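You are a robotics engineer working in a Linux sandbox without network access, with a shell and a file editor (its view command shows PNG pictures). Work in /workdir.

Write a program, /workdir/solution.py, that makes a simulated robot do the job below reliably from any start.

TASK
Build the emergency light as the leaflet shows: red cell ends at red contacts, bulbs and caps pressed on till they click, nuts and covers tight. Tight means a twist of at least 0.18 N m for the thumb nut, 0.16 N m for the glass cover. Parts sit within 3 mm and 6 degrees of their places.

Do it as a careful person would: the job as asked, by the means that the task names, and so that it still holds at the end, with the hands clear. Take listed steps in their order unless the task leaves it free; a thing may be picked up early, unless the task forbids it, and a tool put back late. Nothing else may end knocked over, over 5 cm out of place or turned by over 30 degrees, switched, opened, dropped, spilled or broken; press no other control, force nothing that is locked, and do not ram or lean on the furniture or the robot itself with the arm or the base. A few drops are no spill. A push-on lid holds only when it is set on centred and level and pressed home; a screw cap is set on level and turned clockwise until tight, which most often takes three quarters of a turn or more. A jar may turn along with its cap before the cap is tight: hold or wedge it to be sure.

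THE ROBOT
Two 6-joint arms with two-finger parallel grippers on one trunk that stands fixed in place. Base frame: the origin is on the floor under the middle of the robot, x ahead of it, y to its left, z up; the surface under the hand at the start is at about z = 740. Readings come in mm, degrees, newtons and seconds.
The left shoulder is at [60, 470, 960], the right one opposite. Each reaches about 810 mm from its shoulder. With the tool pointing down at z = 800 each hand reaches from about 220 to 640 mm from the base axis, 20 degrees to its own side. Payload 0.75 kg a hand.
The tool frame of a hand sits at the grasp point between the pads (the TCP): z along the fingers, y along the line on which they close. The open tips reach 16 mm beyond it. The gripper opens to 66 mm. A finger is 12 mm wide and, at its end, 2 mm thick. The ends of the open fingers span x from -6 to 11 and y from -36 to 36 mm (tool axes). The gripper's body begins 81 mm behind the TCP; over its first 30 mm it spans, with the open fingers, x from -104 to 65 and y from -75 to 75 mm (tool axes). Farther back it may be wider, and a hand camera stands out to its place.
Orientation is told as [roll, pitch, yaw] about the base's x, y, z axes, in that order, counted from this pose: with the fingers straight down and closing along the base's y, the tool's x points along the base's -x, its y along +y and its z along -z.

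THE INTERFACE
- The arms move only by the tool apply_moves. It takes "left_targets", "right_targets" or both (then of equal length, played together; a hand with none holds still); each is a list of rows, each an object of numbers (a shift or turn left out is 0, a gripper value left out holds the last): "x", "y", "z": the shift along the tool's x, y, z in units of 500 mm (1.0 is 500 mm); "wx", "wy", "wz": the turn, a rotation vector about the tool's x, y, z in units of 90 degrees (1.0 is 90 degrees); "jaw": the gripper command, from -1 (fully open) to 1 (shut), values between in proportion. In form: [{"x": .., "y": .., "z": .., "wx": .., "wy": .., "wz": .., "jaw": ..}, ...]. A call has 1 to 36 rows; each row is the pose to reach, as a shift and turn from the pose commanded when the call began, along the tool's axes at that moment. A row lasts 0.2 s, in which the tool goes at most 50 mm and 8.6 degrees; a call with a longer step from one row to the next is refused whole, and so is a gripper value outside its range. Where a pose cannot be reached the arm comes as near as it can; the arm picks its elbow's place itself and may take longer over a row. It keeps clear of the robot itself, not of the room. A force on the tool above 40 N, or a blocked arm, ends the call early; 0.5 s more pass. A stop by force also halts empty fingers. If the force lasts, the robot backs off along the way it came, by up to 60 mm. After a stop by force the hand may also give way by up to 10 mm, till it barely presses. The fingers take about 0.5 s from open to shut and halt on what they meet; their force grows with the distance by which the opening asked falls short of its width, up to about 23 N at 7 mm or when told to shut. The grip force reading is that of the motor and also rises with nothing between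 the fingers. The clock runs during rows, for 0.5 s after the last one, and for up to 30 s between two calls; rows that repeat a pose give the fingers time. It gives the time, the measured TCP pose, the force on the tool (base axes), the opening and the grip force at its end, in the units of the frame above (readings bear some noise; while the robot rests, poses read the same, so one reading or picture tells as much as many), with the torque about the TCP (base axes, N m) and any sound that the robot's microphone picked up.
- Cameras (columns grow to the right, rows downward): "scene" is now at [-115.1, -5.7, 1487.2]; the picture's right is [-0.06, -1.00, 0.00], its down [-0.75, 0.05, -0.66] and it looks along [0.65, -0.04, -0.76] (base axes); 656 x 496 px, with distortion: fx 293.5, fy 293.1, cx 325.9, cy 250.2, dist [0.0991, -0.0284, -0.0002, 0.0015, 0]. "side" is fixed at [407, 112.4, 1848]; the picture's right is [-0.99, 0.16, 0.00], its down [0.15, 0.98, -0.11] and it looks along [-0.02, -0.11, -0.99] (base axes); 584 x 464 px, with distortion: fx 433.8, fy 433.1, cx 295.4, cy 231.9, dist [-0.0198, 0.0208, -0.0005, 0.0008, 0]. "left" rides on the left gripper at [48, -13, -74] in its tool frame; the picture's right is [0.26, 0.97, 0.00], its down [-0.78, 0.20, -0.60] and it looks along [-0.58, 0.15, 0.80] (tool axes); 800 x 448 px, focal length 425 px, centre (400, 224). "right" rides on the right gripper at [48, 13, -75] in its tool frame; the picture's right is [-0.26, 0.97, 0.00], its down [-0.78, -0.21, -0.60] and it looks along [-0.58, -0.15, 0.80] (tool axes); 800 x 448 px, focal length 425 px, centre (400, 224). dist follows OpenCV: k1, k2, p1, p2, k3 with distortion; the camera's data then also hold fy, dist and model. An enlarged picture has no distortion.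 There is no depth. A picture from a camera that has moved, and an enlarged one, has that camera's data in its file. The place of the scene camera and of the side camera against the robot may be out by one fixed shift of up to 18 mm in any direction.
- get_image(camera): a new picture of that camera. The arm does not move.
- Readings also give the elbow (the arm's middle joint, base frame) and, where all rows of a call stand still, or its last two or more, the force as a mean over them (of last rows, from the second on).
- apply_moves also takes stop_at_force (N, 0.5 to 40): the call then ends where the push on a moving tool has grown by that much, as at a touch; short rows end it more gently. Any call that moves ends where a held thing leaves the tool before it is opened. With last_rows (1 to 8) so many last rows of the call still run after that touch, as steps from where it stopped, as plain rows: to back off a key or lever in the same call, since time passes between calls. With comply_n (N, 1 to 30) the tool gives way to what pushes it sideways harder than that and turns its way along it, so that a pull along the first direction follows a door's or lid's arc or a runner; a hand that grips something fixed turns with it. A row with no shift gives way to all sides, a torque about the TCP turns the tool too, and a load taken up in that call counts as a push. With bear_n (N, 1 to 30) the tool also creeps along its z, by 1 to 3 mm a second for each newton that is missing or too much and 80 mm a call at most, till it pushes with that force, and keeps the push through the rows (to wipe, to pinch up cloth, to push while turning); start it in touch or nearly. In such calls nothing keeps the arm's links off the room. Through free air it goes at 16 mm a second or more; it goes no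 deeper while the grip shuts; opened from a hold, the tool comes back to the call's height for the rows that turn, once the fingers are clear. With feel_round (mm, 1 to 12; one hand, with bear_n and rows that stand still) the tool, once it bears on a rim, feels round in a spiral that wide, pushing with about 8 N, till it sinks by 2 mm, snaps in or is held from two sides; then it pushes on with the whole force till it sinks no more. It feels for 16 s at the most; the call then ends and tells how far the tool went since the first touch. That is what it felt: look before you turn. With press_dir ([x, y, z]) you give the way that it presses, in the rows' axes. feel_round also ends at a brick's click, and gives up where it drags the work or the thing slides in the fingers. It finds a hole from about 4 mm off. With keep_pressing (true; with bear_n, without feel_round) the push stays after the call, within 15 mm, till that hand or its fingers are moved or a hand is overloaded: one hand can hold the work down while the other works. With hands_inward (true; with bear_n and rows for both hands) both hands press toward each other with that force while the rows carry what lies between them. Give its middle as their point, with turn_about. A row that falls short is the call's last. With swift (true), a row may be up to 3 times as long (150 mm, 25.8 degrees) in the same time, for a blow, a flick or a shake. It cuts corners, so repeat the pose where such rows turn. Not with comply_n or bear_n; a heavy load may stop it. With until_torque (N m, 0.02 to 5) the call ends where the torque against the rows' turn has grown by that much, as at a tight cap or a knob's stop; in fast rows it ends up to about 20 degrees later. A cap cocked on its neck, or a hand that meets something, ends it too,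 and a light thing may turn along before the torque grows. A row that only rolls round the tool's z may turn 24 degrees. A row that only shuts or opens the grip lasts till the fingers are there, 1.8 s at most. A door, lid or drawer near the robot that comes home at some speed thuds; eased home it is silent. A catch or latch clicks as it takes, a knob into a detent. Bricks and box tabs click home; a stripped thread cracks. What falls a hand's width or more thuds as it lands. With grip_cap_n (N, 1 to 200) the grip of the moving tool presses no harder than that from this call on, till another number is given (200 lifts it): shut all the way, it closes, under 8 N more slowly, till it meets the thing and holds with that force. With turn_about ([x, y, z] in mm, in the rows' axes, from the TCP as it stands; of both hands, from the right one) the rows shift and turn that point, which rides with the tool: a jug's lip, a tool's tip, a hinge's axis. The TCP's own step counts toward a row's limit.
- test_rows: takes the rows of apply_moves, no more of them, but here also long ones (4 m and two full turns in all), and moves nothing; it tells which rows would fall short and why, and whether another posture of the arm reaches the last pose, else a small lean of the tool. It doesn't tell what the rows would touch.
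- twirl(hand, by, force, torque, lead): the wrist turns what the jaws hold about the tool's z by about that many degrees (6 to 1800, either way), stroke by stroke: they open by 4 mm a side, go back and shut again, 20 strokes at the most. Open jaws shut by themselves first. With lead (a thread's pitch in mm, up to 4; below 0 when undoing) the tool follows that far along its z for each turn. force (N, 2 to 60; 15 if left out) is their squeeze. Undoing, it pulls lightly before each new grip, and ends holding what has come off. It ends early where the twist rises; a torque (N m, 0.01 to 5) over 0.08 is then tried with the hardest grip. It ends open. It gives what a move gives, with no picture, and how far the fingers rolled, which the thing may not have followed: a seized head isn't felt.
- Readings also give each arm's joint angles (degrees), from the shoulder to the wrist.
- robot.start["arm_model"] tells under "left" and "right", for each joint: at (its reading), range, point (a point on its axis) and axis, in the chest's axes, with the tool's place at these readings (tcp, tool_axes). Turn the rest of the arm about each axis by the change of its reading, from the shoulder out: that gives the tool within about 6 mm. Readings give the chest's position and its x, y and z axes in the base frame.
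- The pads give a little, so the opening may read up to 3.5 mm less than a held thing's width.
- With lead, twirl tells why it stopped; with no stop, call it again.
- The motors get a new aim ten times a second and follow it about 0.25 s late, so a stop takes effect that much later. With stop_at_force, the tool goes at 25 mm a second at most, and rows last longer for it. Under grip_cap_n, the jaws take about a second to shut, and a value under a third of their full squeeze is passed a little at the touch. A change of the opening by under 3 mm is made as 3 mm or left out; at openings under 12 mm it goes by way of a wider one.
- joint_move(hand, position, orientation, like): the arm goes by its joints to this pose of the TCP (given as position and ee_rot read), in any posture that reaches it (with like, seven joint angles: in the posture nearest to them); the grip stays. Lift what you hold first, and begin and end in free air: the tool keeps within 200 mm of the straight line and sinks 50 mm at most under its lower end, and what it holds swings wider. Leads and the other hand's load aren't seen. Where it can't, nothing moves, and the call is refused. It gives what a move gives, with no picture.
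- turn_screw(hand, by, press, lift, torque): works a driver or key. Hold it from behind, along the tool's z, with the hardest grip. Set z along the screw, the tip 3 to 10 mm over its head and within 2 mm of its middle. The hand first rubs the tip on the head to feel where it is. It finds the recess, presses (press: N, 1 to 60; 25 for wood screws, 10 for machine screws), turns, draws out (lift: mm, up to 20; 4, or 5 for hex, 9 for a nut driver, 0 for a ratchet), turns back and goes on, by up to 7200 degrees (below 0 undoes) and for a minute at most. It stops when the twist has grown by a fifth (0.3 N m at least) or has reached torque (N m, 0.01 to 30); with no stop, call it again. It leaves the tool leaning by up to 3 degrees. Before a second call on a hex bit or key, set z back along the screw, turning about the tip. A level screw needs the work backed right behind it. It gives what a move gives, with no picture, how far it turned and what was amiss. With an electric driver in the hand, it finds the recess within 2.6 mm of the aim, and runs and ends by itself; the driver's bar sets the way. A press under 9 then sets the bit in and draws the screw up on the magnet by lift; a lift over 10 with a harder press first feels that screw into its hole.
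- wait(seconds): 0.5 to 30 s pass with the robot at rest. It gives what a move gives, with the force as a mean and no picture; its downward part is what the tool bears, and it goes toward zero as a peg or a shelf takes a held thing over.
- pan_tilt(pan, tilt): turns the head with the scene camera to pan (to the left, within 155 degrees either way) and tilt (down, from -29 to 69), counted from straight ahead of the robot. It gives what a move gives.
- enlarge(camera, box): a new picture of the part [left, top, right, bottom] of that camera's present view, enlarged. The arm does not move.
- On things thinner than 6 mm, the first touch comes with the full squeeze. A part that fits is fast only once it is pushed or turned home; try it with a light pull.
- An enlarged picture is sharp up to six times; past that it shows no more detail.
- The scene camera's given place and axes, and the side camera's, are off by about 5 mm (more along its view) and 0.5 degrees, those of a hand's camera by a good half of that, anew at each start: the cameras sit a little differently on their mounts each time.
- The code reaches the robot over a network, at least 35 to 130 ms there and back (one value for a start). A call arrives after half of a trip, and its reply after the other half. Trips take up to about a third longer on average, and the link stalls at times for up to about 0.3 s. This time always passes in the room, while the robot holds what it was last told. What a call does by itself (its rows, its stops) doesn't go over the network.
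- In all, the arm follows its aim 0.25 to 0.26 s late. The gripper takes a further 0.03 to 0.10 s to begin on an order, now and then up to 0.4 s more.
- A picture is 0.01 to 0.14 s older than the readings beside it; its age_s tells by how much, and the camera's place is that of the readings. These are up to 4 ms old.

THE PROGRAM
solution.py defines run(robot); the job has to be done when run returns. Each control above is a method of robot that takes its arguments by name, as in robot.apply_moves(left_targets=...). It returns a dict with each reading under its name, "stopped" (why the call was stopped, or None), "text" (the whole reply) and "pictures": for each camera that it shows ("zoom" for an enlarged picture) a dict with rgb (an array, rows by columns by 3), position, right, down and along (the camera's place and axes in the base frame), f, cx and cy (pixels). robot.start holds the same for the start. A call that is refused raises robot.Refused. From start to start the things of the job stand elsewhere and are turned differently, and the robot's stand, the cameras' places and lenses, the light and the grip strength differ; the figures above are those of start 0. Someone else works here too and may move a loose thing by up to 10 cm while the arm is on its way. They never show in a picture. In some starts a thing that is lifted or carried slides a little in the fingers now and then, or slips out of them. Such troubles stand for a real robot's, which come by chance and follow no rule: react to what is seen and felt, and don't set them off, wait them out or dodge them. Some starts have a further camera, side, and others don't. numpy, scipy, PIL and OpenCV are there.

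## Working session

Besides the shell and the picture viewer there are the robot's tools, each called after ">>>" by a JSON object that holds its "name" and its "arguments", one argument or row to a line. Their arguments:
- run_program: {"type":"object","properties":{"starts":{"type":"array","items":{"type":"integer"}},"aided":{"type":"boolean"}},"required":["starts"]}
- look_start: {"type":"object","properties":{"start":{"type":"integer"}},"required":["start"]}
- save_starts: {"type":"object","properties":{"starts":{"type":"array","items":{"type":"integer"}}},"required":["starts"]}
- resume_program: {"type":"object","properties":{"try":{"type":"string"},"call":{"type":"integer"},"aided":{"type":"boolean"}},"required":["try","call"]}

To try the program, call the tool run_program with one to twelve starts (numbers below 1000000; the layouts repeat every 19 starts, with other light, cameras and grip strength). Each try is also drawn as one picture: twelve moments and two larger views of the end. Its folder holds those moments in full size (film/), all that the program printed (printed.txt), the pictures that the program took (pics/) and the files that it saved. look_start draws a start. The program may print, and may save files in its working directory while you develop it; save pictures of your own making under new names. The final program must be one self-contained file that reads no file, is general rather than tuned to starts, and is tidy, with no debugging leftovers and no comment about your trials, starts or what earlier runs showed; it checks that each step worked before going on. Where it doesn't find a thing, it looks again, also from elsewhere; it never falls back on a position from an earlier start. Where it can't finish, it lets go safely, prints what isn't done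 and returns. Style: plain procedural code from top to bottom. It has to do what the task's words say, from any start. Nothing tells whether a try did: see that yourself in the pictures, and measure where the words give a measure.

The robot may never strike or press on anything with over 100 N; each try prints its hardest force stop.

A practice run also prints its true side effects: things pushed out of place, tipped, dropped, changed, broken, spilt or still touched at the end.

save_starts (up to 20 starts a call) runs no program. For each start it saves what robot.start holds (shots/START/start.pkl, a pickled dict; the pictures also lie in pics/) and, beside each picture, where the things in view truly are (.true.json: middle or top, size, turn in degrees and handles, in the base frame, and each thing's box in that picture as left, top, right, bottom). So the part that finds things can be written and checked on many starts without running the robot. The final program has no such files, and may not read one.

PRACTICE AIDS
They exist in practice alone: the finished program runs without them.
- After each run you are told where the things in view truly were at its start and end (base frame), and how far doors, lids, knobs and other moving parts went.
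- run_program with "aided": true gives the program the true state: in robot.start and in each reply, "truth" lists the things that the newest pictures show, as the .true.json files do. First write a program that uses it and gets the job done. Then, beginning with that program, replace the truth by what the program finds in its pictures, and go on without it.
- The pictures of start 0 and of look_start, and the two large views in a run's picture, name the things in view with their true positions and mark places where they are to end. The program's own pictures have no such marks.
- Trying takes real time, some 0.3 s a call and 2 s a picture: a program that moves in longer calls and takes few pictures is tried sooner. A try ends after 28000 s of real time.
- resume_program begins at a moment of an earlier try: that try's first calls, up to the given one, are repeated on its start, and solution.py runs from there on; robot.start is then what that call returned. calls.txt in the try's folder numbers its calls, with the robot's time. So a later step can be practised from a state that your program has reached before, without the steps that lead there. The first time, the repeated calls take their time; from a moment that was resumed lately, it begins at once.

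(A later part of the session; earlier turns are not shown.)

```bash
cd /workdir; cat dev/p7_plan.py dev/p8_handle.py
```

```text
# ---------------------------------------------------------------- choosing grips and ways

ORDER = ('cell', 'surge module', 'mains terminal', 'charger module', 'front plate', 'thumb nut',
         'green cap', 'red cap', 'bulb', 'reflector', 'glass cover')
PAD = np.array([2.5, 0.0, 11.0])
GRIP_HEIGHT = {'cell': 9, 'charger module': 16, 'surge module': 14, 'mains terminal': 12, 'thumb nut': 11,
               'green cap': 9, 'red cap': 9, 'bulb': 18, 'reflector': 24, 'glass cover': 16, 'front plate': 11, 'housing': 35}
PITCH = {'thumb nut': 1.0, 'glass cover': 2.0}
CLICKING = ('green cap', 'red cap', 'bulb')
TOPPLING = CLICKING + tuple(PITCH)
LIFT = 42.0


def seats(name):
    """The places of a kind of thing, in the housing's frame."""
    if name == 'cell':
        return [level(x, 0, FLOOR_Z - 1.2, 90 if i % 2 == 0 else -90) for i, x in enumerate(CELL_X)]
    if name in POCKETS:
        return [level(*POCKETS[name][:2], FLOOR_Z)]
    if name in ('green cap', 'red cap'):
        return [level(0, PEG_Y if name == 'green cap' else -PEG_Y, WALL_Z + BLOCK_Z)]
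    if name == 'front plate':
        return [level(0, 0, WALL_Z)]
    return [level((STUD_X if name == 'thumb nut' else LAMP_X) * side, 0, WALL_Z + PLATE_Z) for side in (-1, 1)]


def free_seats(name):
    filled = [thing['seat'][:3, 3] for thing in built() if thing['kind'] == name]
    return [seat for seat in seats(name) if all(np.linalg.norm(seat[:3, 3] - place) > 5 for place in filled)]


def seat_pose(seat, height=0.0):
    return shifted(things_of('housing')[0]['pose'] @ seat, height * UP)


def grips(name, upright=False, lean=0):
    """The ways to hold a kind of thing, the most upright first: each with its cost, its width and the tool's pose on the thing.

    A thing that has to be tipped over is best held at a lean to its own axis, and a small one with the very ends of the fingers.
    """
    kind = KINDS[name]
    widths = {'front plate': (24, 99), 'housing': (99, 4)}.get(name, [2 * half for half in kind['half']])
    places = {'housing': [(x, y) for x in (0, -35, 35, -70, 70) for y in (-58, 58)], 'cell': [(0, 0), (-9, 0), (9, 0)],
              'charger module': [(0, 0), (0, -20), (0, 20)]}.get(name, [(0, 0)])
    for off in [0] if upright else sorted(range(-48, 49, 8), key=abs):
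        for tilt, (x, y), yaw in product(sorted({off + lean, off - lean}), places, (0, 180, 90, 270) if kind['fold'] else (0,)):
            width, R, pad = widths[yaw % 180 == 0], attitude(yaw, tilt), PAD * (not upright, 1, 1) + 2.5 * UP * (lean > 0 and max(kind['half']) < 10)
            z = GRIP_HEIGHT[name] + 0.04 * min(abs(tilt), 180 - abs(tilt))
            if width < 60:
                yield dict(cost=(off / 20) ** 2 + abs(off) / 40 + (abs(x) / 100 if name == 'housing' else np.hypot(x, y) / 6), width=width,
                           pose=frame(R, (x, y, z if abs(tilt) < 100 else kind['height'] - z) - R @ pad))


def turned(T, yaws):
    return [T @ level(0, 0, 0, yaw) for yaw in yaws]


def alike(name, T):
    """The poses in which a thing looks as it does in this one."""
    return turned(T, range(0, 360, KINDS[name]['fold'] or 15))


def hover_over(T, name):
    """Where the hand looks at a thing before it takes it: with the fingertips clear of its top, and both its ends in view."""
    back, aside = KINDS[name]['height'] - GRIP_HEIGHT[name] + 28, np.clip(max(KINDS[name]['half']) - 20, 0, 15)
    return shifted(T, (UP - T[:3, 2]) / (1 - T[2, 2]) * back + T[:3, 0] * (aside, aside, 0))


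def strain(hand, T, heavy=False):
    """A cost for the posture, which is endless out of reach.

    A stretched arm or a straight wrist moves badly, the more so under load. A pose in which a step has failed is shunned too.
    """
    if not reachable(hand, T):
        return np.inf
    q = joints_for(hand, T)
    straight = max((70 if heavy else 52) - q[2], 0) / 9
    stretch = max(q[1] - 60, 0) / 6 + straight + max(straight - 0.5, 0) ** 2
    near_trunk = max(150 - carry(T, (-110, 0, -120))[0], 0) / 30
    apart = [(np.linalg.norm((carry(T, PAD) - carry(other, PAD))[:2]), np.sum(T[:3, :3] * other[:3, :3])) for other in world['failed']]
    tried = sum(1.5 * (distance < 5) + (distance < 25 and trace > 2.9) for distance, trace in apart)
    return stretch + 4 * abs(T[2, 1]) + abs(q[3]) / 60 + max(q[4] - 105, 28 - q[4], 0) / 12 + (q[5] / 150) ** 2 + near_trunk + tried


def best_stance(hand, thing, options):
    """The cheapest of options = [(cost, tool pose, gap)] that the hand can reach, with room for it there and above."""
    best = (np.inf, None, None)
    for cost, T, gap in sorted(((cost + strain(hand, T, reach_of(thing) > 100), T, gap) for cost, T, gap in options), key=lambda option: option[0]):
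        if cost >= best[0]:
            break
        above = [shifted(T, LIFT * UP), hover_over(T, thing['kind'])]
        cost += max(strain(hand, pose) for pose in above) / 10
        if cost < best[0]:
            room = min(hand_clearance(pose, gap, [thing]) for pose in [T, shifted(T, 0.4 * LIFT * UP)] + above)
            if room > 0.8 and cost + max(8 - room, 0) / 4 < best[0]:
                best = (cost + max(8 - room, 0) / 4, T, gap)
    return best


def penned(thing):
    """Whether something else than bare table lies beside a thing, as when a cell is between the pegs of its rack."""
    room, across = world['room'], KINDS[thing['kind']]['half'][1] + 12
    return room['table'][pixels_at(room['plan'], carry(thing['pose'], [(x, y, 0) for x in (-8, 0, 8) for y in (-across, across)]))].mean() < 0.4


def pick_stance(hand, thing, grip):
    """The fingers may close on an oblong thing askew; they then turn it straight, if it is free to turn."""
    if not KINDS[thing['kind']]['fold']:
        return best_stance(hand, thing, [(0, T @ grip['pose'], min(grip['width'] + 14, 66)) for T in alike(thing['kind'], thing['pose'])])
    most = {'cell': 50, 'charger module': 40, 'front plate': 0, 'housing': 0}.get(thing['kind'], 20)
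    skews, weight, options = range(-most, most + 1, 10), 1 + 3 * penned(thing), []
    for skew, T in zip(skews, turned(thing['pose'], skews)):
        gaps = (gap for gap in np.arange(grip['width'] + (8 if thing.get('astray') else 12), 67, 4)
                if not skew or distance_to(*body(thing), carry(T @ grip['pose'], finger_skin(gap))) > 4.5)
        options += [(weight * (abs(skew) / 8 + (skew / 30) ** 2), T @ grip['pose'], gap) for gap in islice(gaps, 1)]
    return best_stance(hand, thing, options)


def place_stance(hand, thing, grip, goals):
    return best_stance(hand, thing, [(0, T @ grip['pose'], min(grip['width'] + 7, 66)) for T in goals])


def cheapest(plans):
    return min(plans, key=lambda plan: plan['cost'], default=dict(cost=np.inf))


def plan_carry(hand, thing, goals, upright=False):
    """The best way for one hand to take a thing and put it in one of the goal poses; its cost is endless if there is none."""
    best = dict(cost=np.inf)
    for grip in grips(thing['kind'], upright, 8 * round((slant(thing['pose']) + slant(goals[0])) / 16)):
        if best['cost'] <= grip['cost']:
            continue
        place_cost, place, _ = place_stance(hand, thing, grip, goals)
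        if grip['cost'] + place_cost < best['cost']:
            pick_cost, pick, gap = pick_stance(hand, thing, grip)
            if grip['cost'] + place_cost + pick_cost < best['cost']:
                best = dict(cost=grip['cost'] + place_cost + pick_cost, hand=hand, thing=thing, width=grip['width'], grip=grip['pose'],
                            pick=pick, gap=gap, goal=place @ inverse(grip['pose']))
    return best


def least_cost(name, stance, upright=False):
    """The lowest cost of a stance over all grips."""
    best = np.inf
    for grip in grips(name, upright):
        if grip['cost'] < best:
            best = min(best, grip['cost'] + stance(grip)[0])
    return best


def seat_costs(name, goals):
    """How well each hand reaches the best of the goal poses."""
    thing = loose(name)[0]
    return {hand: least_cost(name, lambda grip: place_stance(hand, thing, grip, goals), name in PITCH) for hand in HANDS}


def free_spots(thing, giver, taker, reserved=()):
    """Places on the bare table with room round them, those that both hands reach most easily first."""
    room = world['room']
    free = room['bare'] & ~covered(room['plan'], [other for other in (*world['things'], *reserved) if other is not thing])
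    spots = np.array([(x, y, TABLE_Z) for x in range(240, 600, 10) for y in range(-500, 600, 10)])
    spare = cv2.distanceTransform(free.astype(np.uint8), cv2.DIST_L2, 3)[pixels_at(room['plan'], spots)] - reach_of(thing)
    far = [np.linalg.norm((spots - SHOULDER[hand])[:, :2], axis=1) for hand in (giver, taker)]
    cost = (np.maximum(far[0] - 520, 0) / 60) ** 2 + (np.maximum(far[1] - 510, 0) / (25 if thing['kind'] in PITCH else 50)) ** 2
    cost += np.maximum(30 - spare, 0) / 15 + np.maximum(300 - spots[:, 0], 0) / 40 + np.linalg.norm(spots - thing['pose'][:3, 3], axis=1) / 2000
    chosen = []
    for spot in spots[spare > 4][np.argsort(cost[spare > 4])]:
        if len(chosen) < 10 and all(np.linalg.norm(spot - other) > 35 for other in chosen):
            chosen.append(spot)
    return chosen


def plan_relay(name, goals):
    """The best way to set a thing down at a spot from which a hand can take it to one of the goals."""
    places = seat_costs(name, goals)
    picks = [(least_cost(name, lambda grip: pick_stance(hand, thing, grip)), hand, thing) for hand in HANDS for thing in loose(name)]
    pairs = sorted(((cost + places[taker], giver, taker, thing) for cost, giver, thing in picks for taker in HANDS), key=lambda pair: pair[0])
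    best = dict(cost=np.inf)
    for least, giver, taker, thing in pairs:
        for spot in free_spots(thing, giver, taker):
            if best['cost'] <= least + 2.5:
                break
            for pose in turned(frame(p=spot), range(0, KINDS[name]['fold'] or 1, 30)):
                onward = plan_carry(taker, dict(thing, pose=pose), goals, name in PITCH)['cost']
                if onward < best['cost']:
                    plan = plan_carry(giver, thing, alike(name, pose))
                    best = cheapest([best, dict(plan, cost=plan['cost'] + onward)])
    return dict(best, cost=best['cost'] + 3, relay=True)


def plan_righting(thing):
    """The best way to stand a toppled thing up on a free spot, or else to lay it on its side so that this can be done next."""
    kind = KINDS[thing['kind']]
    stands = [(hand, turned(frame(p=spot), range(0, 360, 15))) for hand in HANDS for spot in free_spots(thing, hand, hand)[:4]]
    best = cheapest(plan_carry(hand, thing, upright) for hand, upright in stands)
    for hand, upright in stands if best['cost'] > 12 and not kind['fold'] else []:
        for T in upright[::2]:
            lying = T @ frame(turn(y=90), (-kind['height'] / 2, 0, kind['half'][0]))
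            plan = plan_carry(hand, thing, turned(lying, (0, 180)))
            if plan['cost'] + 8 < best['cost']:
                best = cheapest([best, dict(plan, cost=plan['cost'] + 8 + plan_carry(hand, dict(thing, pose=lying), upright)['cost'])])
    return dict(best, relay=True)


def overreach(hand, points):
    """By how many steps of 30 mm the points lie beyond the easy reach of the upright hand."""
    return np.maximum(np.linalg.norm((points - SHOULDER[hand])[..., :2], axis=-1) - 548, 0) / 30


def awkwardness(name, shifts):
    """For each shift of the housing: how badly the hands would then reach the free seats, the next ones above all, and how it would hem in the parts."""
    total = 0
    for rank, kind in enumerate(ORDER[ORDER.index(name):]):
        weight = (2 if rank == 0 else 1) * (0.25 if ORDER.index(name) <= ORDER.index('thumb nut') < ORDER.index(kind) else 1)
        fetch = [min([(overreach(hand, thing['pose'][:3, 3]) / 2) ** 2 for thing in loose(kind)] + [2]) for hand in HANDS]
        for seat in free_seats(kind):
            over = np.array([overreach(hand, seat_pose(seat)[:3, 3] + shifts) for hand in HANDS])
            total += weight * (((over.T / 2) ** 2 + fetch).min(1) + (kind in PITCH or kind in CLICKING) * 1.5 * over.min(0) ** 2)
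    for thing in spare_parts():
        x, y, _ = np.abs(carry(inverse(seat_pose(np.eye(4))), thing['pose'][:3, 3] - shifts)).T
        room = np.minimum(np.maximum(x - 115, y - 60), np.maximum(x - 142, y - 12)) - reach_of(thing)
        total += (np.clip(30 - room, 0, 35) / 20) ** 2
    return total


def overhang(thing):
    """How far a thing has to be drawn away from the robot before it can rise past the edge of its platform."""
    return max(PLATFORM_X + 8 - carry(thing['pose'], foot_of(thing))[:, 0].min(), 0)


def slides_freely(shift, ignore):
    """Whether the housing has room all along a shift, and leaves room to lift the plate."""
    rim = np.array([(x, y) for x in np.linspace(-115, 115, 24) for y in (-60, 60)] + [(x, y) for x in (-115, 115) for y in np.linspace(-60, 60, 13)]
                   + [(x, y) for x in (-142, -128, 128, 142) for y in (-12, 0, 12)])
    length = np.linalg.norm(shift)
    ways = [(shift * share, min(0.2 * length * share - 5, 7)) for share in np.linspace(1, 0, int(length / 12) + 2)[1:-1]]
    ends = [(shift, 7)] + [(shift - (overhang(plate), 0, 0), 5) for plate in loose('front plate')]
    return all(clearance(carry(seat_pose(np.eye(4)), [(x, y, z) for x, y in rim + margin * np.sign(rim) for z in (5, 14)]) + way, [*built(), *ignore]) > 4
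               for way, margin in ends + ways)


def plan_shift(name, urgent=False, ignore=()):
    """The best way to slide the housing towards the hands. Unless that is urgent, it has to gain much, and the hand has to pull."""
    base = support()
    shifts = np.array([(x, y, 0) for x in range(-160, 41, 10) for y in range(-240, 241, 10) if np.hypot(x, y) > (24 if urgent else 35)])
    gains = awkwardness(name, np.zeros((1, 3))) - awkwardness(name, shifts) - np.linalg.norm(shifts, axis=1) / 100
    for shift in shifts[np.argsort(-gains)[:np.sum(gains > (0.5 if urgent else 3.5))]]:
        if slides_freely(shift, ignore):
            hands = [hand for hand in HANDS if urgent or (SHOULDER[hand] - base['pose'][:3, 3]) @ shift > 0]
            plan = cheapest(plan_carry(hand, base, [shifted(base['pose'], shift)]) for hand in hands)
            if plan['cost'] < 14:
                return dict(plan, shift=shift)
    return dict(cost=np.inf)


def plan_aside(things, reserved=()):
    """The best way to move one of these things to a free spot."""
    return dict(cheapest(plan_carry(hand, thing, turned(frame(p=spot), range(0, 360, 15)))
                         for thing in things for hand in HANDS for spot in free_spots(thing, hand, hand, reserved)[:3]), relay=True)


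def plan_room(name):
    """A move that makes room for a kind of thing: of a part that hems it in, of the housing, or of a part that blocks the housing."""
    parts, base = spare_parts(), support()
    plan = plan_aside([other for other in parts for thing in loose(name) if other is not thing and not other.get('relayed')
< truncated lines 268-386 >
...@ model, others, spread, reaches, spacing=3.0)
            change = gap_between(frame(p=-PAD) @ T @ inverse(arm['grip'] @ model) @ frame(p=PAD), np.eye(4))
            fits.append((quality - 0.02 * np.linalg.norm(change[:3]) - 0.004 * np.linalg.norm(change[3:]), quality, T @ inverse(model)))
        score, quality, grip = max(fits, key=lambda found: found[0])
        if score > 0.78 - 0.003 * len(fits):
            break
    note('in hand', quality, gap_between(grip, arm['grip']), opening(hand), len(fits), likeness, offset)
    if quality > 0.55:
        arm['grip'] = grip
    thing['pose'] = held_pose(hand)
    arm['imprint'] = imprint(view, thing) if quality > 0.65 else None
    return quality


def swing_of(hand):
    """By how many degrees the held thing has turned in the fingers."""
    return np.linalg.norm(turn_of(arms[hand]['grip'][:3, :3] @ arms[hand]['plan']['grip'][:3, :3]))


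def check_work(hand, view):
    """Fits the housing, or the plate once it covers the housing, to a hand's view. It may have turned under the hand."""
    base = support()
    prior = levelled(base['pose'], TABLE_Z + base['seat'][2, 3])
    pose, quality = refit([view], base, world['things'], (6, 6, 2, 0.6, 0.6, 3), (16, 10, 6, 3), prior=prior)
    if quality < 0.6:
        pose, quality = max((pose, quality), find_work(view, tool(hand)[:3, 3], range(-20, 21, 4), 50), key=lambda found: found[1])
    note('work', quality, gap_between(pose, base['pose']))
    if quality < 0.45:
        raise Trouble('the housing is not where it was')
    move_work(pose)


def look_at_work(hand):
    """One picture tells both where the housing is and how the thing sits in the fingers."""
    view = hand_view(hand)
    check_grip(hand, view)
    if swing_of(hand) > (7 if arms[hand]['held']['kind'] in PITCH else 20):
        raise Trouble(f"the {arms[hand]['held']['kind']} has turned in the fingers")
    if arms[hand]['held']['kind'] != 'front plate':
        check_work(hand, view)


def rise(hand, height=LIFT):
    slide(hand, within_reach(hand, shifted(tool(hand), height * UP)))


def feel_ground(hand, T, z):
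    """Lowers the open fingers past a pose till they stand on the ground; gives by how much it lies above the height z."""
    slide(hand, shifted(T, -8.5 * UP), stride=5, free=False)
    above = carry(tool(hand), finger_skin(opening(hand)))[:, 2].min() - z
    note('ground', above, np.array(world['reading'][hand + '_wrist_force']))
    relax(hand)
    if above > 4.5:
        raise Trouble(f'something keeps the {hand} hand from getting down')
    return above


def take(plan, T):
    """Lowers the open fingers round a thing and closes them on it."""
    hand, thing, name = plan['hand'], plan['thing'], plan['thing']['kind']
    above = shifted(T, (KINDS[name]['height'] - GRIP_HEIGHT[name] + 12) * UP)
    slide(hand, above, plan['gap'])
    settle(hand, above, 2.0, 2)
    if name.endswith('cap') and slant(thing['pose']) < 9:
        T = shifted(T, feel_ground(hand, T, thing['pose'][2, 3]) * UP)
    slide(hand, T)
    if tool(hand)[2, 3] < T[2, 3] + 5:
        settle(hand, T, 1.8, 2)
    miss = gap_between(tool(hand), T)
    if np.linalg.norm(miss[:3]) > 5:
        raise Trouble(f'the fingers do not get round the {name}')
    set_jaws(hand, 0)
    note('closed', opening(hand), plan['width'], miss, world['reading'][hand + '_gripper_force'])
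    grip = frame(p=(inverse(tool(hand)) @ T)[:3, 3] * (1, 0, 1)) @ inverse(plan['grip'])
    arms[hand].update(held=thing, grip=grip, plan=plan, imprint=None, origin=levelled(tool(hand) @ grip, thing['pose'][2, 3]))
    check_hold(hand)


def hover(hand, T, name, gap):
    """Brings a hand over the pose that it is to take up, and gives its view."""
    make_way(hand)
    go(hand, hover_over(T, name), gap)
    return hand_view(hand)


def grasp(plan):
    """Looks at a thing from close by and closes the fingers on it. Gives False if it lies so differently that a new plan is due."""
    thing, name, noted = plan['thing'], plan['thing']['kind'], plan['thing']['pose']
    view = hover(plan['hand'], plan['pick'], name, min(plan['gap'] + 20, 66))
    if 'seat' in thing:
        check_work(plan['hand'], view)
    else:
        raised = thing.get('astray') or name in ('cell', 'front plate', 'glass cover')
        pose, quality = locate(view, thing, 18, 10 if raised and not thing.get('examined') else 4)
        note('hover', name, quality, gap_between(pose, noted))
        if quality < (0.68 if name in TOPPLING and not thing.get('examined') else 0.5):
            forget(thing)
            raise Trouble(f'the {name} is not where it was')
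        thing['pose'] = levelled(pose)
        if name == 'glass cover' and end_for_end([view], thing):
            return False
    change = gap_between(thing['pose'], noted)
    if np.linalg.norm(change[:2]) > 9 or abs(change[5]) > 15:
        return False
    take(plan, thing['pose'] @ inverse(noted) @ plan['pick'])
    return True


def lift_off(hand):
    """Lifts the held thing; one that lies under the edge of the robot's platform is drawn out first."""
    arm = arms[hand]
    outward = np.array([overhang(arm['held']), 0, 0])
    if outward.any():
        rise(hand, 10)
        slide(hand, shifted(tool(hand), outward))
        arm['origin'] = shifted(arm['origin'], outward)
    rise(hand)
    askew = check_grip(hand, hand_view(hand)) < 0.4 or swing_of(hand) > (7 if arm['held']['kind'] in PITCH else 12)
    if askew and 'relay' not in arm['plan']:
        raise Trouble(f"the {arm['held']['kind']} has turned in the fingers")


def release(hand):
    """Opens the fingers a little and lifts them off the thing."""
    arm = arms[hand]
    thing, arm['held'] = arm['held'], None
    thing['pose'] = tool(hand) @ arm['grip']
    relax(hand)
    set_jaws(hand, min(max(arm['plan']['width'], opening(hand)) + 7, 66))
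    rise(hand, KINDS[thing['kind']]['height'] - GRIP_HEIGHT[thing['kind']] + 30)


def carry_to(hand, pose, **options):
    slide(hand, pose @ inverse(arms[hand]['grip']), **options)


def set_down(hand, pose):
    """Sets the held thing down on the table, or where it came from."""
    thing = arms[hand]['held']
    go(hand, within_reach(hand, shifted(pose, 35 * UP) @ inverse(arms[hand]['grip'])))
    check_grip(hand, hand_view(hand))
    carry_to(hand, shifted(pose, 7 * UP))
    carry_to(hand, shifted(pose, -1.5 * UP), stride=5, free=False)
    note('down', gap_between(held_pose(hand), pose))
    release(hand)
    thing['pose'] = levelled(thing['pose'], pose[2, 3])


def seated(hand, seat):
    """Whether the held thing is down in its seat.

    A cell that lies deep in the fingers has to drop the last bit. A module, whose height is gauged afterwards, gets more benefit of
    the doubt with each try.
    """
    thing, name = arms[hand]['held'], arms[hand]['held']['kind']
    miss = gap_between(held_pose(hand), seat_pose(seat, HEIGHTS[name][2]))
    tips = carry(inverse(arms[hand]['grip']), FINGER_SKIN)[:, 2].min()
    slack = max(2.5 - tips, 0) if name == 'cell' else 0.3 * min(thing['tries'], 4) if name in POCKETS else 0
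    return miss[2] < 2.2 + slack and np.linalg.norm(miss[:2]) < 5


def press_home(hand, clicks):
    """Presses the held cap or bulb down, harder each time, till there is one more click than so many; tells whether it came."""
    q, start = joints(hand), tool(hand)
    for force in (7, 12, 17, 22)[:4 if arms[hand]['held']['kind'] == 'bulb' else 3]:
        if world['clicks'] == clicks and np.linalg.norm(gap_between(tool(hand), start)[:3]) < 5:
            bear_down(hand, q, arms[hand]['grip'][:3, 3], force)
            note('press', force, gap_between(tool(hand), start)[:3], np.array(world['reading'][hand + '_wrist_force']), world['clicks'] > clicks)
    return world['clicks'] > clicks


def set_in(hand, seat):
    """Lowers the held thing into its seat. If it stops on an edge, it is lifted and aimed anew, a little farther aside each time.

    A thing that cannot slip off a narrow peg also feels its way.
    """
    thing, name, clicks = arms[hand]['held'], arms[hand]['held']['kind'], world['clicks']
    clear, entry, rest = HEIGHTS[name]
    go(hand, seat_pose(seat, clear) @ inverse(arms[hand]['grip']))
    look_at_work(hand)
    settle(hand, seat_pose(seat, clear - 5) @ inverse(arms[hand]['grip']), 4.0, 1)
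    carry_to(hand, seat_pose(seat, entry + 5))
    inward = (SHOULDER[hand] - seat_pose(seat)[:3, 3]) @ seat_pose(seat)[:3, :3] * (1, 1, 0)
    for attempt in range(12):
        look_at_work(hand)
        tries = thing['tries'] = thing.get('tries', -1) + 1
        aside = 0.7 * (tries % 12) ** 0.5 * turn(z=137.5 * (tries - 1))
        aim = shifted(seat, (0.5 * np.eye(3) + aside) @ inward / np.linalg.norm(inward))
        settle(hand, seat_pose(aim, entry + 3) @ inverse(arms[hand]['grip']), 1.7 if attempt == 0 else 1.0, 2)
        before = gap_between(held_pose(hand), seat_pose(seat))
        carry_to(hand, seat_pose(aim, rest - 2.5), stride=5, free=False)
        note('in', attempt, before, gap_between(held_pose(hand), seat_pose(seat)), np.array(world['reading'][hand + '_wrist_force']))
        if attempt % 3 == 2 and reach_of(thing) > 14 and not seated(hand, seat):
            play(hand, [arms[hand]['aim']] * 3, bear_n=6, feel_round=4, press_dir=(-tool(hand)[2, :3]).tolist())
            note('felt', gap_between(held_pose(hand), seat_pose(seat)))
        if world['clicks'] > clicks and name in CLICKING or seated(hand, seat) and (name not in CLICKING or press_home(hand, clicks)):
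            return
        relax(hand)
        carry_to(hand, seat_pose(seat, max(entry, gap_between(held_pose(hand), seat_pose(seat))[2]) + 5))
    raise Trouble(f'the {name} does not go into its place')


def twist(hand):
    """The clockwise torque that the wrist keeps up, from three readings."""
    readings = [world['reading']] + [ask('wait', seconds=0.5) for _ in range(2)]
    return np.mean([reading[hand + '_torque'][2] for reading in readings])


def roll_left(hand):
    return 160 + SIDE[hand] * arms[hand]['aim'][5]


def grip_anew(hand, thing, back):
    """Opens the fingers, rolls them back and closes them again on the axis of a nut or cover."""
    set_jaws(hand, min(arms[hand]['plan']['width'] + 12, 66))
    roll(hand, -back, 23)
    check_work(hand, hand_view(hand))
    pose = seat_pose(thing['seat'], thing['thread'])
    settle(hand, level(*pose[:3, 3], heading(held_pose(hand))) @ inverse(arms[hand]['grip']), 2.0, 2)
    set_jaws(hand, 0)
    check_hold(hand)


def tighten(hand, wanted):
    """Turns on by small steps till the wrist keeps up that torque; gives the most that it was.

    The fingers may slip over a facet of the grip before they find their best hold on the next one.
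    """
    twists = [0.0]
    while twists[-1] < wanted and len(twists) < 13 and roll_left(hand) > 0 and opening(hand) > arms[hand]['plan']['width'] - 2.5:
        roll(hand, 5 if twists[-1] < 0.15 else 3, 5)
        twists.append(twist(hand))
    note('twists', np.array(twists) * 100, opening(hand))
    return max(twists)


def spin(hand, thing):
    """One stroke down the thread, slow near its end. It ends where the twist grows: at the thread's end, or at a jam, which is undone."""
    before, pitch = joints(hand)[5], PITCH[thing['kind']]
    by, step = (roll_left(hand), 18) if thing['thread'] > pitch + 0.5 else (min(roll_left(hand), 210), 6)
    stiff = roll(hand, by, step, pitch * by / 360, until_torque=0.1)['stopped'] or world['reading'][hand + '_torque'][2] > 0.13
    thing['thread'] = max(thing['thread'] - pitch * abs(joints(hand)[5] - before) / 360, 0)
    note('stroke', joints(hand)[5], thing['thread'], gap_between(held_pose(hand), seat_pose(thing['seat']))[:5], world['reading'][hand + '_torque'][2], bool(stiff))
    check_hold(hand)
    if gap_between(held_pose(hand), seat_pose(thing['seat']))[2] > HEIGHTS[thing['kind']][2] + 4.8:
        del thing['seat']
        raise Trouble(f"the {thing['kind']} has missed its thread")
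    thing['snug'] = bool(stiff) and thing['thread'] < 1.8
    if stiff:
        relax(hand)
    if stiff and not thing['snug']:
        back = min(320 - roll_left(hand), 180)
        roll(hand, -back, 18)
        thing['thread'] += pitch * back / 360


def screw_on(hand, thing):
    """Turns the held nut or cover down its thread stroke by stroke, till the wrist's torque shows that it is tight."""
    name = thing['kind']
    relax(hand)
    for stroke in range(int(1.2 * HEIGHTS[name][2] / PITCH[name]) + 10):
        if thing['snug']:
            grip_anew(hand, thing, max(130 - roll_left(hand), 10))
            most = tighten(hand, TIGHT[name] + 0.1)
            thing.update(fast=most > TIGHT[name] + 0.06, snug=most > 0.13)
            if thing['fast']:
                return
        else:
            if stroke:
                grip_anew(hand, thing, 320 - roll_left(hand))
            spin(hand, thing)
    if not thing['snug']:
        del thing['seat']
    raise Trouble(f'the {name} does not get tight')


def unseat(thing, pose, why):
    """Notes that a thing has missed its seat, so that it is taken up again."""
    del thing['seat']
    thing.update(pose=levelled(pose), astray=True, relayed=False)
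    raise Trouble(f"the {thing['kind']} {why}")


def gauge(thing):
    """Sets the fingertips on the top of a thing in its seat; gives by how much the top stands too high."""
    hand, T = plan_touch(thing, 14)
    on_thing = inverse(thing['pose']) @ T
    check_work(hand, hover(hand, T, thing['kind'], 50))
    T = thing['pose'] @ on_thing
    slide(hand, shifted(T, 14 * UP), 14)
    slide(hand, shifted(T, 7 * UP))
    settle(hand, shifted(T, 6 * UP), 1.3, 3)
    slide(hand, shifted(T, -2.5 * UP), stride=4, free=False)
    note('touch', hand, np.degrees(np.arccos(-T[2, 2])), gap_between(tool(hand), T), np.array(world['reading'][hand + '_wrist_force']))
    height = tool(hand)[2, 3] - T[2, 3]
    rise(hand, 30)
    return height


def check_seat(hand, thing, view):
    """Looks whether a thing sits in its place; if it doesn't, gives the pose in which it seems to lie."""
    if thing is not support():
        check_work(hand, view)
    pose, quality = locate(view, thing, 6, 10)
    miss, (beside, above, share) = gap_between(pose, thing['pose']), LEEWAY[thing['kind']]
    note('seen', thing['kind'], quality, miss)
    thing['sure'] = quality > share and np.linalg.norm(miss[:2]) < beside and miss[2] < above and np.linalg.norm(miss[3:]) < 4
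    return pose


def shift_work(plan):
    """Slides the housing over the table."""
    hand = plan['hand']
    if grasp(plan):
        tow(hand, shifted(tool(hand), (plan['goal'] - held_pose(hand))[:3, 3] * (1, 1, 0)))
        note('towed', gap_between(held_pose(hand), plan['goal']))
        release(hand)
        move_work(levelled(support()['pose'], TABLE_Z + support()['seat'][2, 3]))
        check_work(hand, hand_view(hand))
```

```bash
cd /workdir; cat dev/p9_job.py; cat dev/p3_shapes.py; cat dev/sh.py
```

```text
# ---------------------------------------------------------------- the job

def install(plan):
    """Brings the held thing to its seat, screws it on if it has a thread, and lets go."""
    hand, thing, name = plan['hand'], plan['thing'], plan['thing']['kind']
    seat = inverse(seat_pose(np.eye(4))) @ plan['goal']
    set_in(hand, seat)
    thing.update(seat=seat, thread=HEIGHTS[name][2], snug=False, fast=name not in TIGHT)
    if name in TIGHT:
        screw_on(hand, thing)
    release(hand)
    thing['pose'] = seat_pose(seat)
    if name in LEEWAY:
        check_seat(hand, thing, hand_view(hand))


def secure(thing):
    """Makes a thing fast that has been set in, and makes sure of its seat."""
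    name = thing['kind']
    if name in LEEWAY:
        hand, T = plan_touch(thing, 50)
        pose = check_seat(hand, thing, hover(hand, T, name, 50))
        if not thing['sure']:
            unseat(thing, pose, 'does not sit in its place')
    elif name in POCKETS:
        height = gauge(thing)
        if not -2 < height < 2.2:
            unseat(thing, shifted(thing['pose'], max(height, 0) * UP), 'does not stand in its pocket')
    elif not thing['fast']:
        plan = cheapest(plan_carry(hand, thing, alike(name, thing['pose']), True) for hand in HANDS)
        if plan['cost'] == np.inf:
            raise Trouble(f'no hand reaches the {name}')
        if grasp(dict(plan, pick=shifted(plan['pick'], thing['thread'] * UP))):
            screw_on(plan['hand'], thing)
            release(plan['hand'])
            thing['pose'] = seat_pose(thing['seat'])
    thing['sure'] = thing['fast']


def choose(name):
    """The next move for a kind of thing: a slide of the housing, or a move to a seat or to a spot on the way there."""
    astray = bool(loose(name)[0].get('astray'))
    if slant(loose(name)[0]['pose']) > 9:
        return plan_righting(loose(name)[0])
    plan = plan_shift(name) if world['slides'].count(name) < 2 and not astray else dict(cost=np.inf)
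    if plan['cost'] < np.inf:
        world['slides'].append(name)
        return plan
    goals = [T for seat in free_seats(name) for T in alike(name, seat_pose(seat))]
    plan = cheapest(plan_carry(hand, thing, goals, name in PITCH) for hand in HANDS for thing in loose(name))
    plan['cost'] += 8 * astray
    if plan['cost'] > 7 and not plan.get('thing', {}).get('relayed'):
        return cheapest([plan, plan_relay(name, goals)])
    return plan


def muster(name):
    """Makes sure that all things of a kind are found. One that has fitted the survey badly may be toppled, and gets a closer look."""
    for thing in loose(name):
        if name in TOPPLING and standing(thing) < 0.8 and not thing.get('examined'):
            forget(thing)
            examine(name, thing['pose'][:3, 3] + 20 * UP)
    while len(things_of(name)) < KINDS[name]['count']:
        search(name)


def advance(name):
    muster(name)
    plan = choose(name)
    if plan['cost'] == np.inf:
        plan = plan_room(name)
    if plan['cost'] == np.inf:
        for thing in loose(name):
            forget(thing)
        raise Trouble(f'the hands find no way to bring a {name} to its place')
    hand = plan['hand']
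    note('=====', name, hand, 'shift' if 'shift' in plan else 'relay' if 'relay' in plan else '', plan['cost'], np.degrees(np.arccos(-plan['grip'][2, 2])), plan['thing']['pose'][:2, 3], plan['goal'][:2, 3], joints_for(hand, plan['goal'] @ plan['grip']))
    if name == 'front plate' and not ('shift' in plan or 'relay' in plan or plan['thing'].get('astray')):
        check_work(hand, hover(hand, plan['goal'] @ plan['grip'], name, 50))
        plan['goal'] = seat_pose(seats(name)[0])
    if 'shift' in plan:
        shift_work(plan)
    elif grasp(plan):
        lift_off(hand)
        if 'relay' in plan:
            set_down(hand, plan['goal'])
            if slant(plan['goal']) < 9:
                plan['thing'].update(relayed=True, astray=False)
        else:
            install(plan)


def free_hands():
    """Puts back what a hand still holds and lifts the hands clear."""
    for hand in HANDS:
        arm, thing = arms[hand], arms[hand]['held']
        if thing and 'seat' not in thing and holding(hand):
            rise(hand)
            set_down(hand, arm['origin'])
        elif thing:
            seated_still = 'seat' in thing and (opening(hand) > arm['plan']['width'] - 14 or thing is support())
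            release(hand)
            if seated_still:
                move_work(levelled(support()['pose'], TABLE_Z + support()['seat'][2, 3]))
            else:
                forget(thing)
        elif tool(hand)[2, 3] < 880:
            rise(hand)


def unsure(name):
    return [thing for thing in things_of(name) if 'seat' in thing and not thing.get('sure')]


def complete(name):
    """Fills all seats of one kind; after a setback it frees the hands, looks the table over and tries again."""
    setbacks, trouble = 0, None
    for _ in range(40):
        try:
            if trouble:
                free_hands()
                survey()
                trouble = None
            if unsure(name):
                secure(unsure(name)[0])
            elif free_seats(name):
                advance(name)
            else:
                return
        except Trouble as error:
            setbacks, trouble = setbacks + 1, error
            world['failed'] += [tool(hand) for hand in HANDS]
            note('TROUBLE', trouble)
            if setbacks > 7:
                raise
            print(f'Trying again: {trouble}.')
    raise Trouble(f'the {name} keeps getting away')


def withdraw():
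    """Lets go of everything and moves the hands clear."""
    for _ in range(4):
        try:
            free_hands()
            for hand in HANDS:
                park(hand)
            return
        except Trouble as trouble:
            print(f'Withdrawing: {trouble}.')


def run(robot):
    wake(robot)
    try:
        get_bearings()
        take_stock()
        for name in ORDER:
            if name == 'thumb nut':
                survey()
            complete(name)
        print('The emergency light is built.')
    except Trouble as trouble:
        missing = [name for name in ORDER if free_seats(name) or unsure(name)]
        print(f"Stopped: {trouble}. Not done: {', '.join(missing)}.")
    withdraw()


# ---------------------------------------------------------------- the things of the job, in mm

FLOOR_Z, WALL_Z, STUD_X, LAMP_X, PEG_Y, PLATE_Z, BLOCK_Z = 12.6, 44.0, 130.0, 62.0, 16.0, 4.0, 19.9
CELL_X = (-86.0, -53.0, -20.0, 13.0)
POCKETS = {'surge module': (83.0, 28.0, 11.6, 14.6), 'mains terminal': (83.0, -26.0, 11.6, 18.6), 'charger module': (46.0, 0.0, 9.6, 35.6)}
ALONG_X = frame(turn(y=90), (0, 0, 9))


def housing_shape():
    solids = [box(FLOOR, 0, 0, 4.5, FLOOR_Z, 111, 56)]
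    for s in (-1, 1):
        solids += [box(ORANGE, 0, 58 * s, 4, WALL_Z, 115, 2), box(ORANGE, 113 * s, 0, 4, WALL_Z, 2, 60),
                   box(ORANGE, 122.5 * s, 0, 30.5, WALL_Z, 7.5, 12), tube(ORANGE, STUD_X * s, 0, 30.5, WALL_Z, 12),
                   tube(STEEL, STUD_X * s, 0, WALL_Z, 59.8, 3)]
        for i, x in enumerate(CELL_X):
            solids.append(box(RED if (s > 0) == (i % 2 == 0) else BLACK, x, 36.27 * s, FLOOR_Z, FLOOR_Z + 14.4, 7.56, 2.65))
            solids += [box(BLACK, x + side, 22 * s, FLOOR_Z, FLOOR_Z + 8.7, 1.25, 2.7) for side in (-10.9, 10.9)]
        for x, y, a, b in POCKETS.values():
            solids += [box(BLACK, x + (a + 0.87) * s, y, FLOOR_Z, FLOOR_Z + 4.05, 0.87, b + 1.73),
                       box(BLACK, x, y + (b + 0.87) * s, FLOOR_Z, FLOOR_Z + 4.05, a + 1.73, 0.87)]
    return solids


def plate_shape():
    solids = [box(ORANGE, 0, 0, 0, PLATE_Z, 115, 60), box(ORANGE, 0, 0, PLATE_Z, BLOCK_Z, 12, 28), box(RED, 0, -42.2, PLATE_Z, PLATE_Z + 0.1, 15, 6)]
    for s in (-1, 1):
        solids += [box(ORANGE, 120.6 * s, 0, 0, PLATE_Z, 5.6, 12), tube(ORANGE, STUD_X * s, 0, 0, PLATE_Z, 12, 4),
                   box(ORANGE, 128.1 * s, 7.9, 0, PLATE_Z, 1.9, 4.1), box(ORANGE, 128.1 * s, -7.9, 0, PLATE_Z, 1.9, 4.1),
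                   tube(ORANGE, LAMP_X * s, 0, PLATE_Z, 13.7, 24, 21.3), tube(STEEL, LAMP_X * s, 0, 13.7, 13.8, 24, 21.3),
                   tube(WHITE, LAMP_X * s, 0, PLATE_Z, 11, 6), tube(STEEL, 0, PEG_Y * s, BLOCK_Z, 25.6, 3.4),
                   tube(GREEN if s > 0 else RED, 0, PEG_Y * s, BLOCK_Z, BLOCK_Z + 0.1, 10.4)]
    return solids


def part(solids, half, height, keys, count, fold, model=np.eye(4), rough=None):
    """Half sizes and height as it stands, telling materials, how many there are, and after how many degrees it looks the same."""
    return dict(solids=np.array(solids, float), rough=np.array(rough or solids, float), half=half, height=height, keys=keys, count=count, fold=fold, model=model)


CAP_HOLE = [tube(BLACK, 0, 0, -0.1, 0, 4.6)]
KINDS = {
    'housing': part(housing_shape(), (142, 60), 44, [ORANGE, FLOOR], 1, 360),
    'front plate': part(plate_shape(), (142, 60), 20, [ORANGE], 1, 360),
    'cell': part([tube(TABLE, 0, 0, -32.4, -32.3, 8.9), tube(GREEN, 0, 0, -32.3, 20.6, 9), tube(RED, 0, 0, 20.6, 32.3, 9)],
                 (32.5, 9), 18, [GREEN], 4, 360, ALONG_X),
    'charger module': part([box(BLACK, 0, 0, 0, 27.3, 8.95, 34.95)], (9, 35), 28, [BLACK], 1, 180),
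    'surge module': part([box(BLUE, 0, 0, 0, 23.5, 10.8, 13.75)], (11, 14), 24, [BLUE], 1, 180),
    'mains terminal': part([box(WHITE, 0, 0, 0, 17.9, 10.9, 17.9)] + [tube(BRASS, x, y, 17.9, 18.6, 3.2) for x in (-5, 5) for y in (-11, 0, 11)],
                           (11, 18), 18, [WHITE], 1, 180),
    'thumb nut': part([tube(BRASS, 0, 0, z0, z1, radius, 3.7) for z0, z1, radius in ((13, 23.5, 12.55), (2.5, 13, 7.3), (0, 2.5, 8.9))]
                      + [tube(BLACK, 0, 0, 0.1, 23.4, 3.7)], (12.8, 12.8), 24, [BRASS], 2, 0),
    'green cap': part([tube(GREEN, 0, 0, z0, z1, radius) for z0, z1, radius in
                       ((0, 11.7, 7.8), (11.7, 13.5, 7.1), (13.5, 15.1, 5.9), (15.1, 16.1, 4.4), (16.1, 16.8, 2.5))] + CAP_HOLE, (7.8, 7.8), 17, [GREEN], 1, 0),
    'red cap': part([tube(RED, 0, 0, 0, 11.8, 9.5), tube(RED, 0, 0, 11.8, 14.8, 7.5)] + CAP_HOLE, (9.5, 9.5), 15, [RED], 1, 0),
    'bulb': part([tube(WHITE, 0, 0, 0, 25.8, 14.85), tube(YELLOW, 0, 0, 25.8, 25.9, 8.25)], (15, 15), 26, [WHITE, YELLOW], 2, 0),
    'reflector': part([tube(MIRROR, 0, 0, 0, 33.9, 20.8, 19.9), tube(SHADE, 0, 0, 0, 33.9, 19.9, 18.95), tube(STEEL, 0, 0, 33.9, 34, 20.8, 18.95),
                       tube(SHADE, 0, 0, 0, 1, 18.95, 16.8)],
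                      (20.5, 20.5), 34, [SHADE, BLACK], 2, 0, rough=[tube(TABLE, 0, 0, 0, 33.9, 19.4), tube(SHADE, 0, 0, 33.9, 34, 19.4)]),
    'glass cover': part([tube(BLACK, 0, 0, 0, 20, 28.0, 24.2), tube(BLACK, 0, 0, 20, 39.9, 28.4, 23.2), tube(GLASS, 0, 0, 39.9, 40, 23.9),
                         tube(GLASS, 0, 0, 36.5, 36.6, 23.6)],
                        (28.5, 28.5), 40, [BLACK, GLASS], 2, 0)}

# A finger as two convex pieces: the blade and the knuckle, with y counted from its gripping face.
FINGER = (np.array([(x, y, 16) for x in (-3.3, 8.5) for y in (0, 2)] + [(x, y, -55) for x in (-16.5, 26) for y in (0.5, 27)], float),
          np.array([(23, 3, -38.5), (23, 15, -38.5), (34, 3, -58), (34, 48, -58), (-10, 3, -55), (-10, 34, -55)], float))


def finger_outlines(view, T, gap):
    return [cv2.convexHull(project(view, carry(T, (piece + (0, gap / 2, 0)) * (1, s, 1))).astype(np.float32))[:, 0]
            for piece in FINGER for s in (-1, 1)]
import sys; sys.path.insert(0,'/workdir/dev')
from dv import *
run=sys.argv[1]; ns=[int(a) for a in sys.argv[2:] if a.isdigit()]
fs=sorted(glob.glob(f'/workdir/runs/{run}/p*.pkl')); ps=[load(f) for f in fs if (int(f[-8:-4]) in ns if len(ns)!=2 else ns[0]<=int(f[-8:-4])<=ns[1])]
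sheet([p['rgb'] for p in ps],'/workdir/v.png',2 if len(ps)<=6 else 3,1. if len(ps)<=4 else .8 if len(ps)<=6 else .6,[p['file'][-8:-4]+p['cam'] for p in ps])
```

```bash
cd /workdir; tail -34 dev/p7_plan.py; head -92 dev/p8_handle.py
```

```text
    """A move that makes room for a kind of thing: of a part that hems it in, of the housing, or of a part that blocks the housing."""
    parts, base = spare_parts(), support()
    plan = plan_aside([other for other in parts for thing in loose(name) if other is not thing and not other.get('relayed')
                       and distance_to(*body(other), carry(thing['pose'], foot_of(thing)) + 12 * UP) < 25])
    if plan['cost'] < np.inf or any(thing['pose'][2, 3] > TABLE_Z + 8 and overlap(thing, base) for thing in parts):
        return plan
    plan = plan_shift(name, True, parts)
    blocking = [thing for thing in parts if 'shift' in plan and not slides_freely(plan['shift'], [other for other in parts if other is not thing])]
    if not blocking:
        return plan
    plan = plan_aside(blocking, [dict(base, pose=shifted(base['pose'], plan['shift'] * share)) for share in (0.6, 1.2)])
    return plan if plan['cost'] < np.inf else plan_shift(name, True)


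def fingertip(R):
    """The point of the fingertips that bears on a top when the tool is turned like this."""
    return np.array([2.6 - np.clip(42 * R[2, 0], -5.9, 5.9), 0, 16])


def top_of(kind):
    return min(kind['solids'][:, 4].max(), kind['height'] + 1)


def plan_touch(thing, gap):
    """The hand and the pose in which its fingertips stand on a thing's top, as upright as can be."""
    kind = KINDS[thing['kind']]
    top, yaws = thing['pose'][:3, 3] + top_of(kind) * UP, range(0, 360, 90 if kind['fold'] else 15)
    attitudes = [(tilt, attitude(heading(thing['pose']) + yaw, tilt)) for tilt in range(-40, 41, 8) for yaw in yaws]
    options = [(abs(tilt) / 10, frame(R, top - R @ fingertip(R)), gap) for tilt, R in attitudes]
    stances = [(*best_stance(hand, thing, options), hand) for hand in HANDS]
    _, T, _, hand = min(stances, key=lambda stance: stance[0] + np.linalg.norm(tool(stance[3])[:3, 3] - top) / 800)
    if T is None:
        raise Trouble(f"no hand reaches the top of the {thing['kind']}")
    return hand, T


# ---------------------------------------------------------------- taking and placing

# Heights of a thing's foot over its seat: where it is clear of all, where it meets its guides, and where it comes to rest.
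HEIGHTS = {'cell': (48, 15.6, 0), 'surge module': (48, 4, 0), 'mains terminal': (48, 4, 0), 'charger module': (48, 4, 0),
           'front plate': (35, 16, 0), 'thumb nut': (35, 12, 6), 'green cap': (30, 6, 1), 'red cap': (30, 6, 1),
           'bulb': (40, 7, 1.5), 'reflector': (42, 10, 0), 'glass cover': (50, 10, 5)}
TIGHT = {'thumb nut': 0.18, 'glass cover': 0.16}
# How far a thing may seem to lie beside or above its seat, and how much of its edges has to show there.
LEEWAY = {'cell': (4, 4, 0.8), 'front plate': (15, 5.5, 0.6), 'reflector': (2.5, 2, 0.65)}
# Ways in which a thing may have moved in the fingers: millimetres across the camera's view, and degrees of swing.
SLIPS = [(across, 0) for across in (0, -3.5, 3.5, -7, 7)] + [(across, swing) for swing in (9, -9, 18, -18, 27, -27) for across in (0, -4, 4)]


def locate(view, thing, doubt, rise):
    """Fits a thing that stands so many millimetres beside and above its noted place, at most; gives its pose and the share of edges found."""
    kind, others = KINDS[thing['kind']], neighbours(thing, world['things'])
    sightline = thing['pose'][:3, 3] + 0.7 * kind['height'] * UP - view['T'][:3, 3]
    reach = doubt * view['f'] / np.linalg.norm(sightline)
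    yaws = (0,) if not kind['fold'] else (-7, 0, 7, 180) if thing['kind'] == 'cell' else (-4, 0, 4)
    tries = [shift_search(view, kind['solids'], T @ kind['model'], others, reach, reach / 16) for T in turned(thing['pose'], yaws)]
    guess, fits = max(tries, key=lambda found: found[0])[1], []
    for depth in (0, -0.5, 0.5, -1, 1):
        start = shifted(guess, depth * rise * sightline / np.linalg.norm(sightline))
        T, quality, _ = fit([dict(view, plain=0.6)], kind['solids'], start, others, (8, 8, 0.4 * rise, 0.5, 0.5, 8), (12, 8, 5, 3))
        fits.append((T @ inverse(kind['model']), quality))
    return max(fits, key=lambda found: found[1] - 0.18 * abs(found[0][2, 3] - thing['pose'][2, 3]) / rise)


def held_pose(hand):
    return tool(hand) @ arms[hand]['grip']


def holding(hand):
    """The opening of the fingers tells whether the thing is still between them."""
    return -5 < opening(hand) - arms[hand]['plan']['width'] < 3


def check_hold(hand):
    if not holding(hand):
        raise Trouble(f"the {hand} hand has no proper hold of the {arms[hand]['held']['kind']}")


def grain(view):
    """The directions of the edges in a view, whichever of their sides is the brighter."""
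    smooth = cv2.GaussianBlur(view['tint'], (0, 0), 1.2)
    dx, dy = (cv2.Sobel(smooth, cv2.CV_32F, *order, scale=0.125) for order in ((1, 0), (0, 1)))
    return np.stack([(dx * dx - dy * dy).sum(2), (2 * dx * dy).sum(2)], -1) / ((dx * dx + dy * dy).sum(2, keepdims=True) + 0.001)


def imprint(view, thing):
    """The grain of a held thing alone, without a border of 12 pixels."""
    solids, T = body(thing)
    own, fingers = np.zeros((2,) + view['rgb'].shape[:2], np.uint8)
    cv2.fillConvexPoly(own, cv2.convexHull(project(view, carry(T, outline(solids, (0, 0, 0), 5)[0])).astype(np.int32)), 1)
    for hull in view['blind']:
        cv2.fillConvexPoly(fingers, hull.astype(np.int32), 1)
    return (grain(view) * (cv2.dilate(own, np.ones((7, 7))) > cv2.dilate(fingers, np.ones((9, 9))))[..., None])[12:-12, 12:-12]


def resemblance(view, earlier):
    """How well a view repeats an earlier imprint, and how many pixels from where it was."""
    if earlier is None:
        return 0.0, 0
    match = cv2.matchTemplate(grain(view), earlier, cv2.TM_CCORR) / max(np.sum(earlier ** 2), 50)
    return match.max(), np.abs(np.array(np.unravel_index(match.argmax(), match.shape)) - 12).max()


def check_grip(hand, view):
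    """Fits the held thing to a view of the hand's camera, and notes how it sits in the fingers; it may have slid or swung in them.

    Gives the share of its edges that were found.
    """
    check_hold(hand)
    arm, thing, fits = arms[hand], arms[hand]['held'], []
    thing['pose'], model = held_pose(hand), KINDS[thing['kind']]['model']
    likeness, offset = resemblance(view, arm['imprint'])
    if likeness > 0.7 and offset < 2:
        return likeness
    near = dict(view, T=camera_mount(hand), plain=0.6)
    others = [(solids, inverse(tool(hand)) @ T) for solids, T in neighbours(thing, world['things'])]
    spread, reaches = ((3, 2, 3, 3, 5, 3), (30, 20, 12, 8, 5, 3)) if reach_of(thing) > 100 else ((3, 1.5, 3, 1.5, 2.5, 1.5), (12, 8, 5, 3))
    narrow = likeness > 0.7 or thing['kind'].endswith('cap') and overlap(thing, support())
    for across, swing in SLIPS[:1] if narrow else SLIPS:
        for depth in (0,) if narrow else (0, -4, 4, 8):
            moved = frame(turn(y=swing), PAD + turn(y=-30) @ (across, 0, depth)) @ frame(p=-PAD)
            T, quality, _ = fit([near], body(thing)[0], moved @ arm['grip'] @ model, others, spread, reaches, spacing=3.0)
            change = gap_between(frame(p=-PAD) @ T @ inverse(arm['grip'] @ model) @ frame(p=PAD), np.eye(4))
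            fits.append((quality - 0.02 * np.linalg.norm(change[:3]) - 0.004 * np.linalg.norm(change[3:]), quality, T @ inverse(model)))
        score, quality, grip = max(fits, key=lambda found: found[0])
        if score > 0.78 - 0.003 * len(fits):
```

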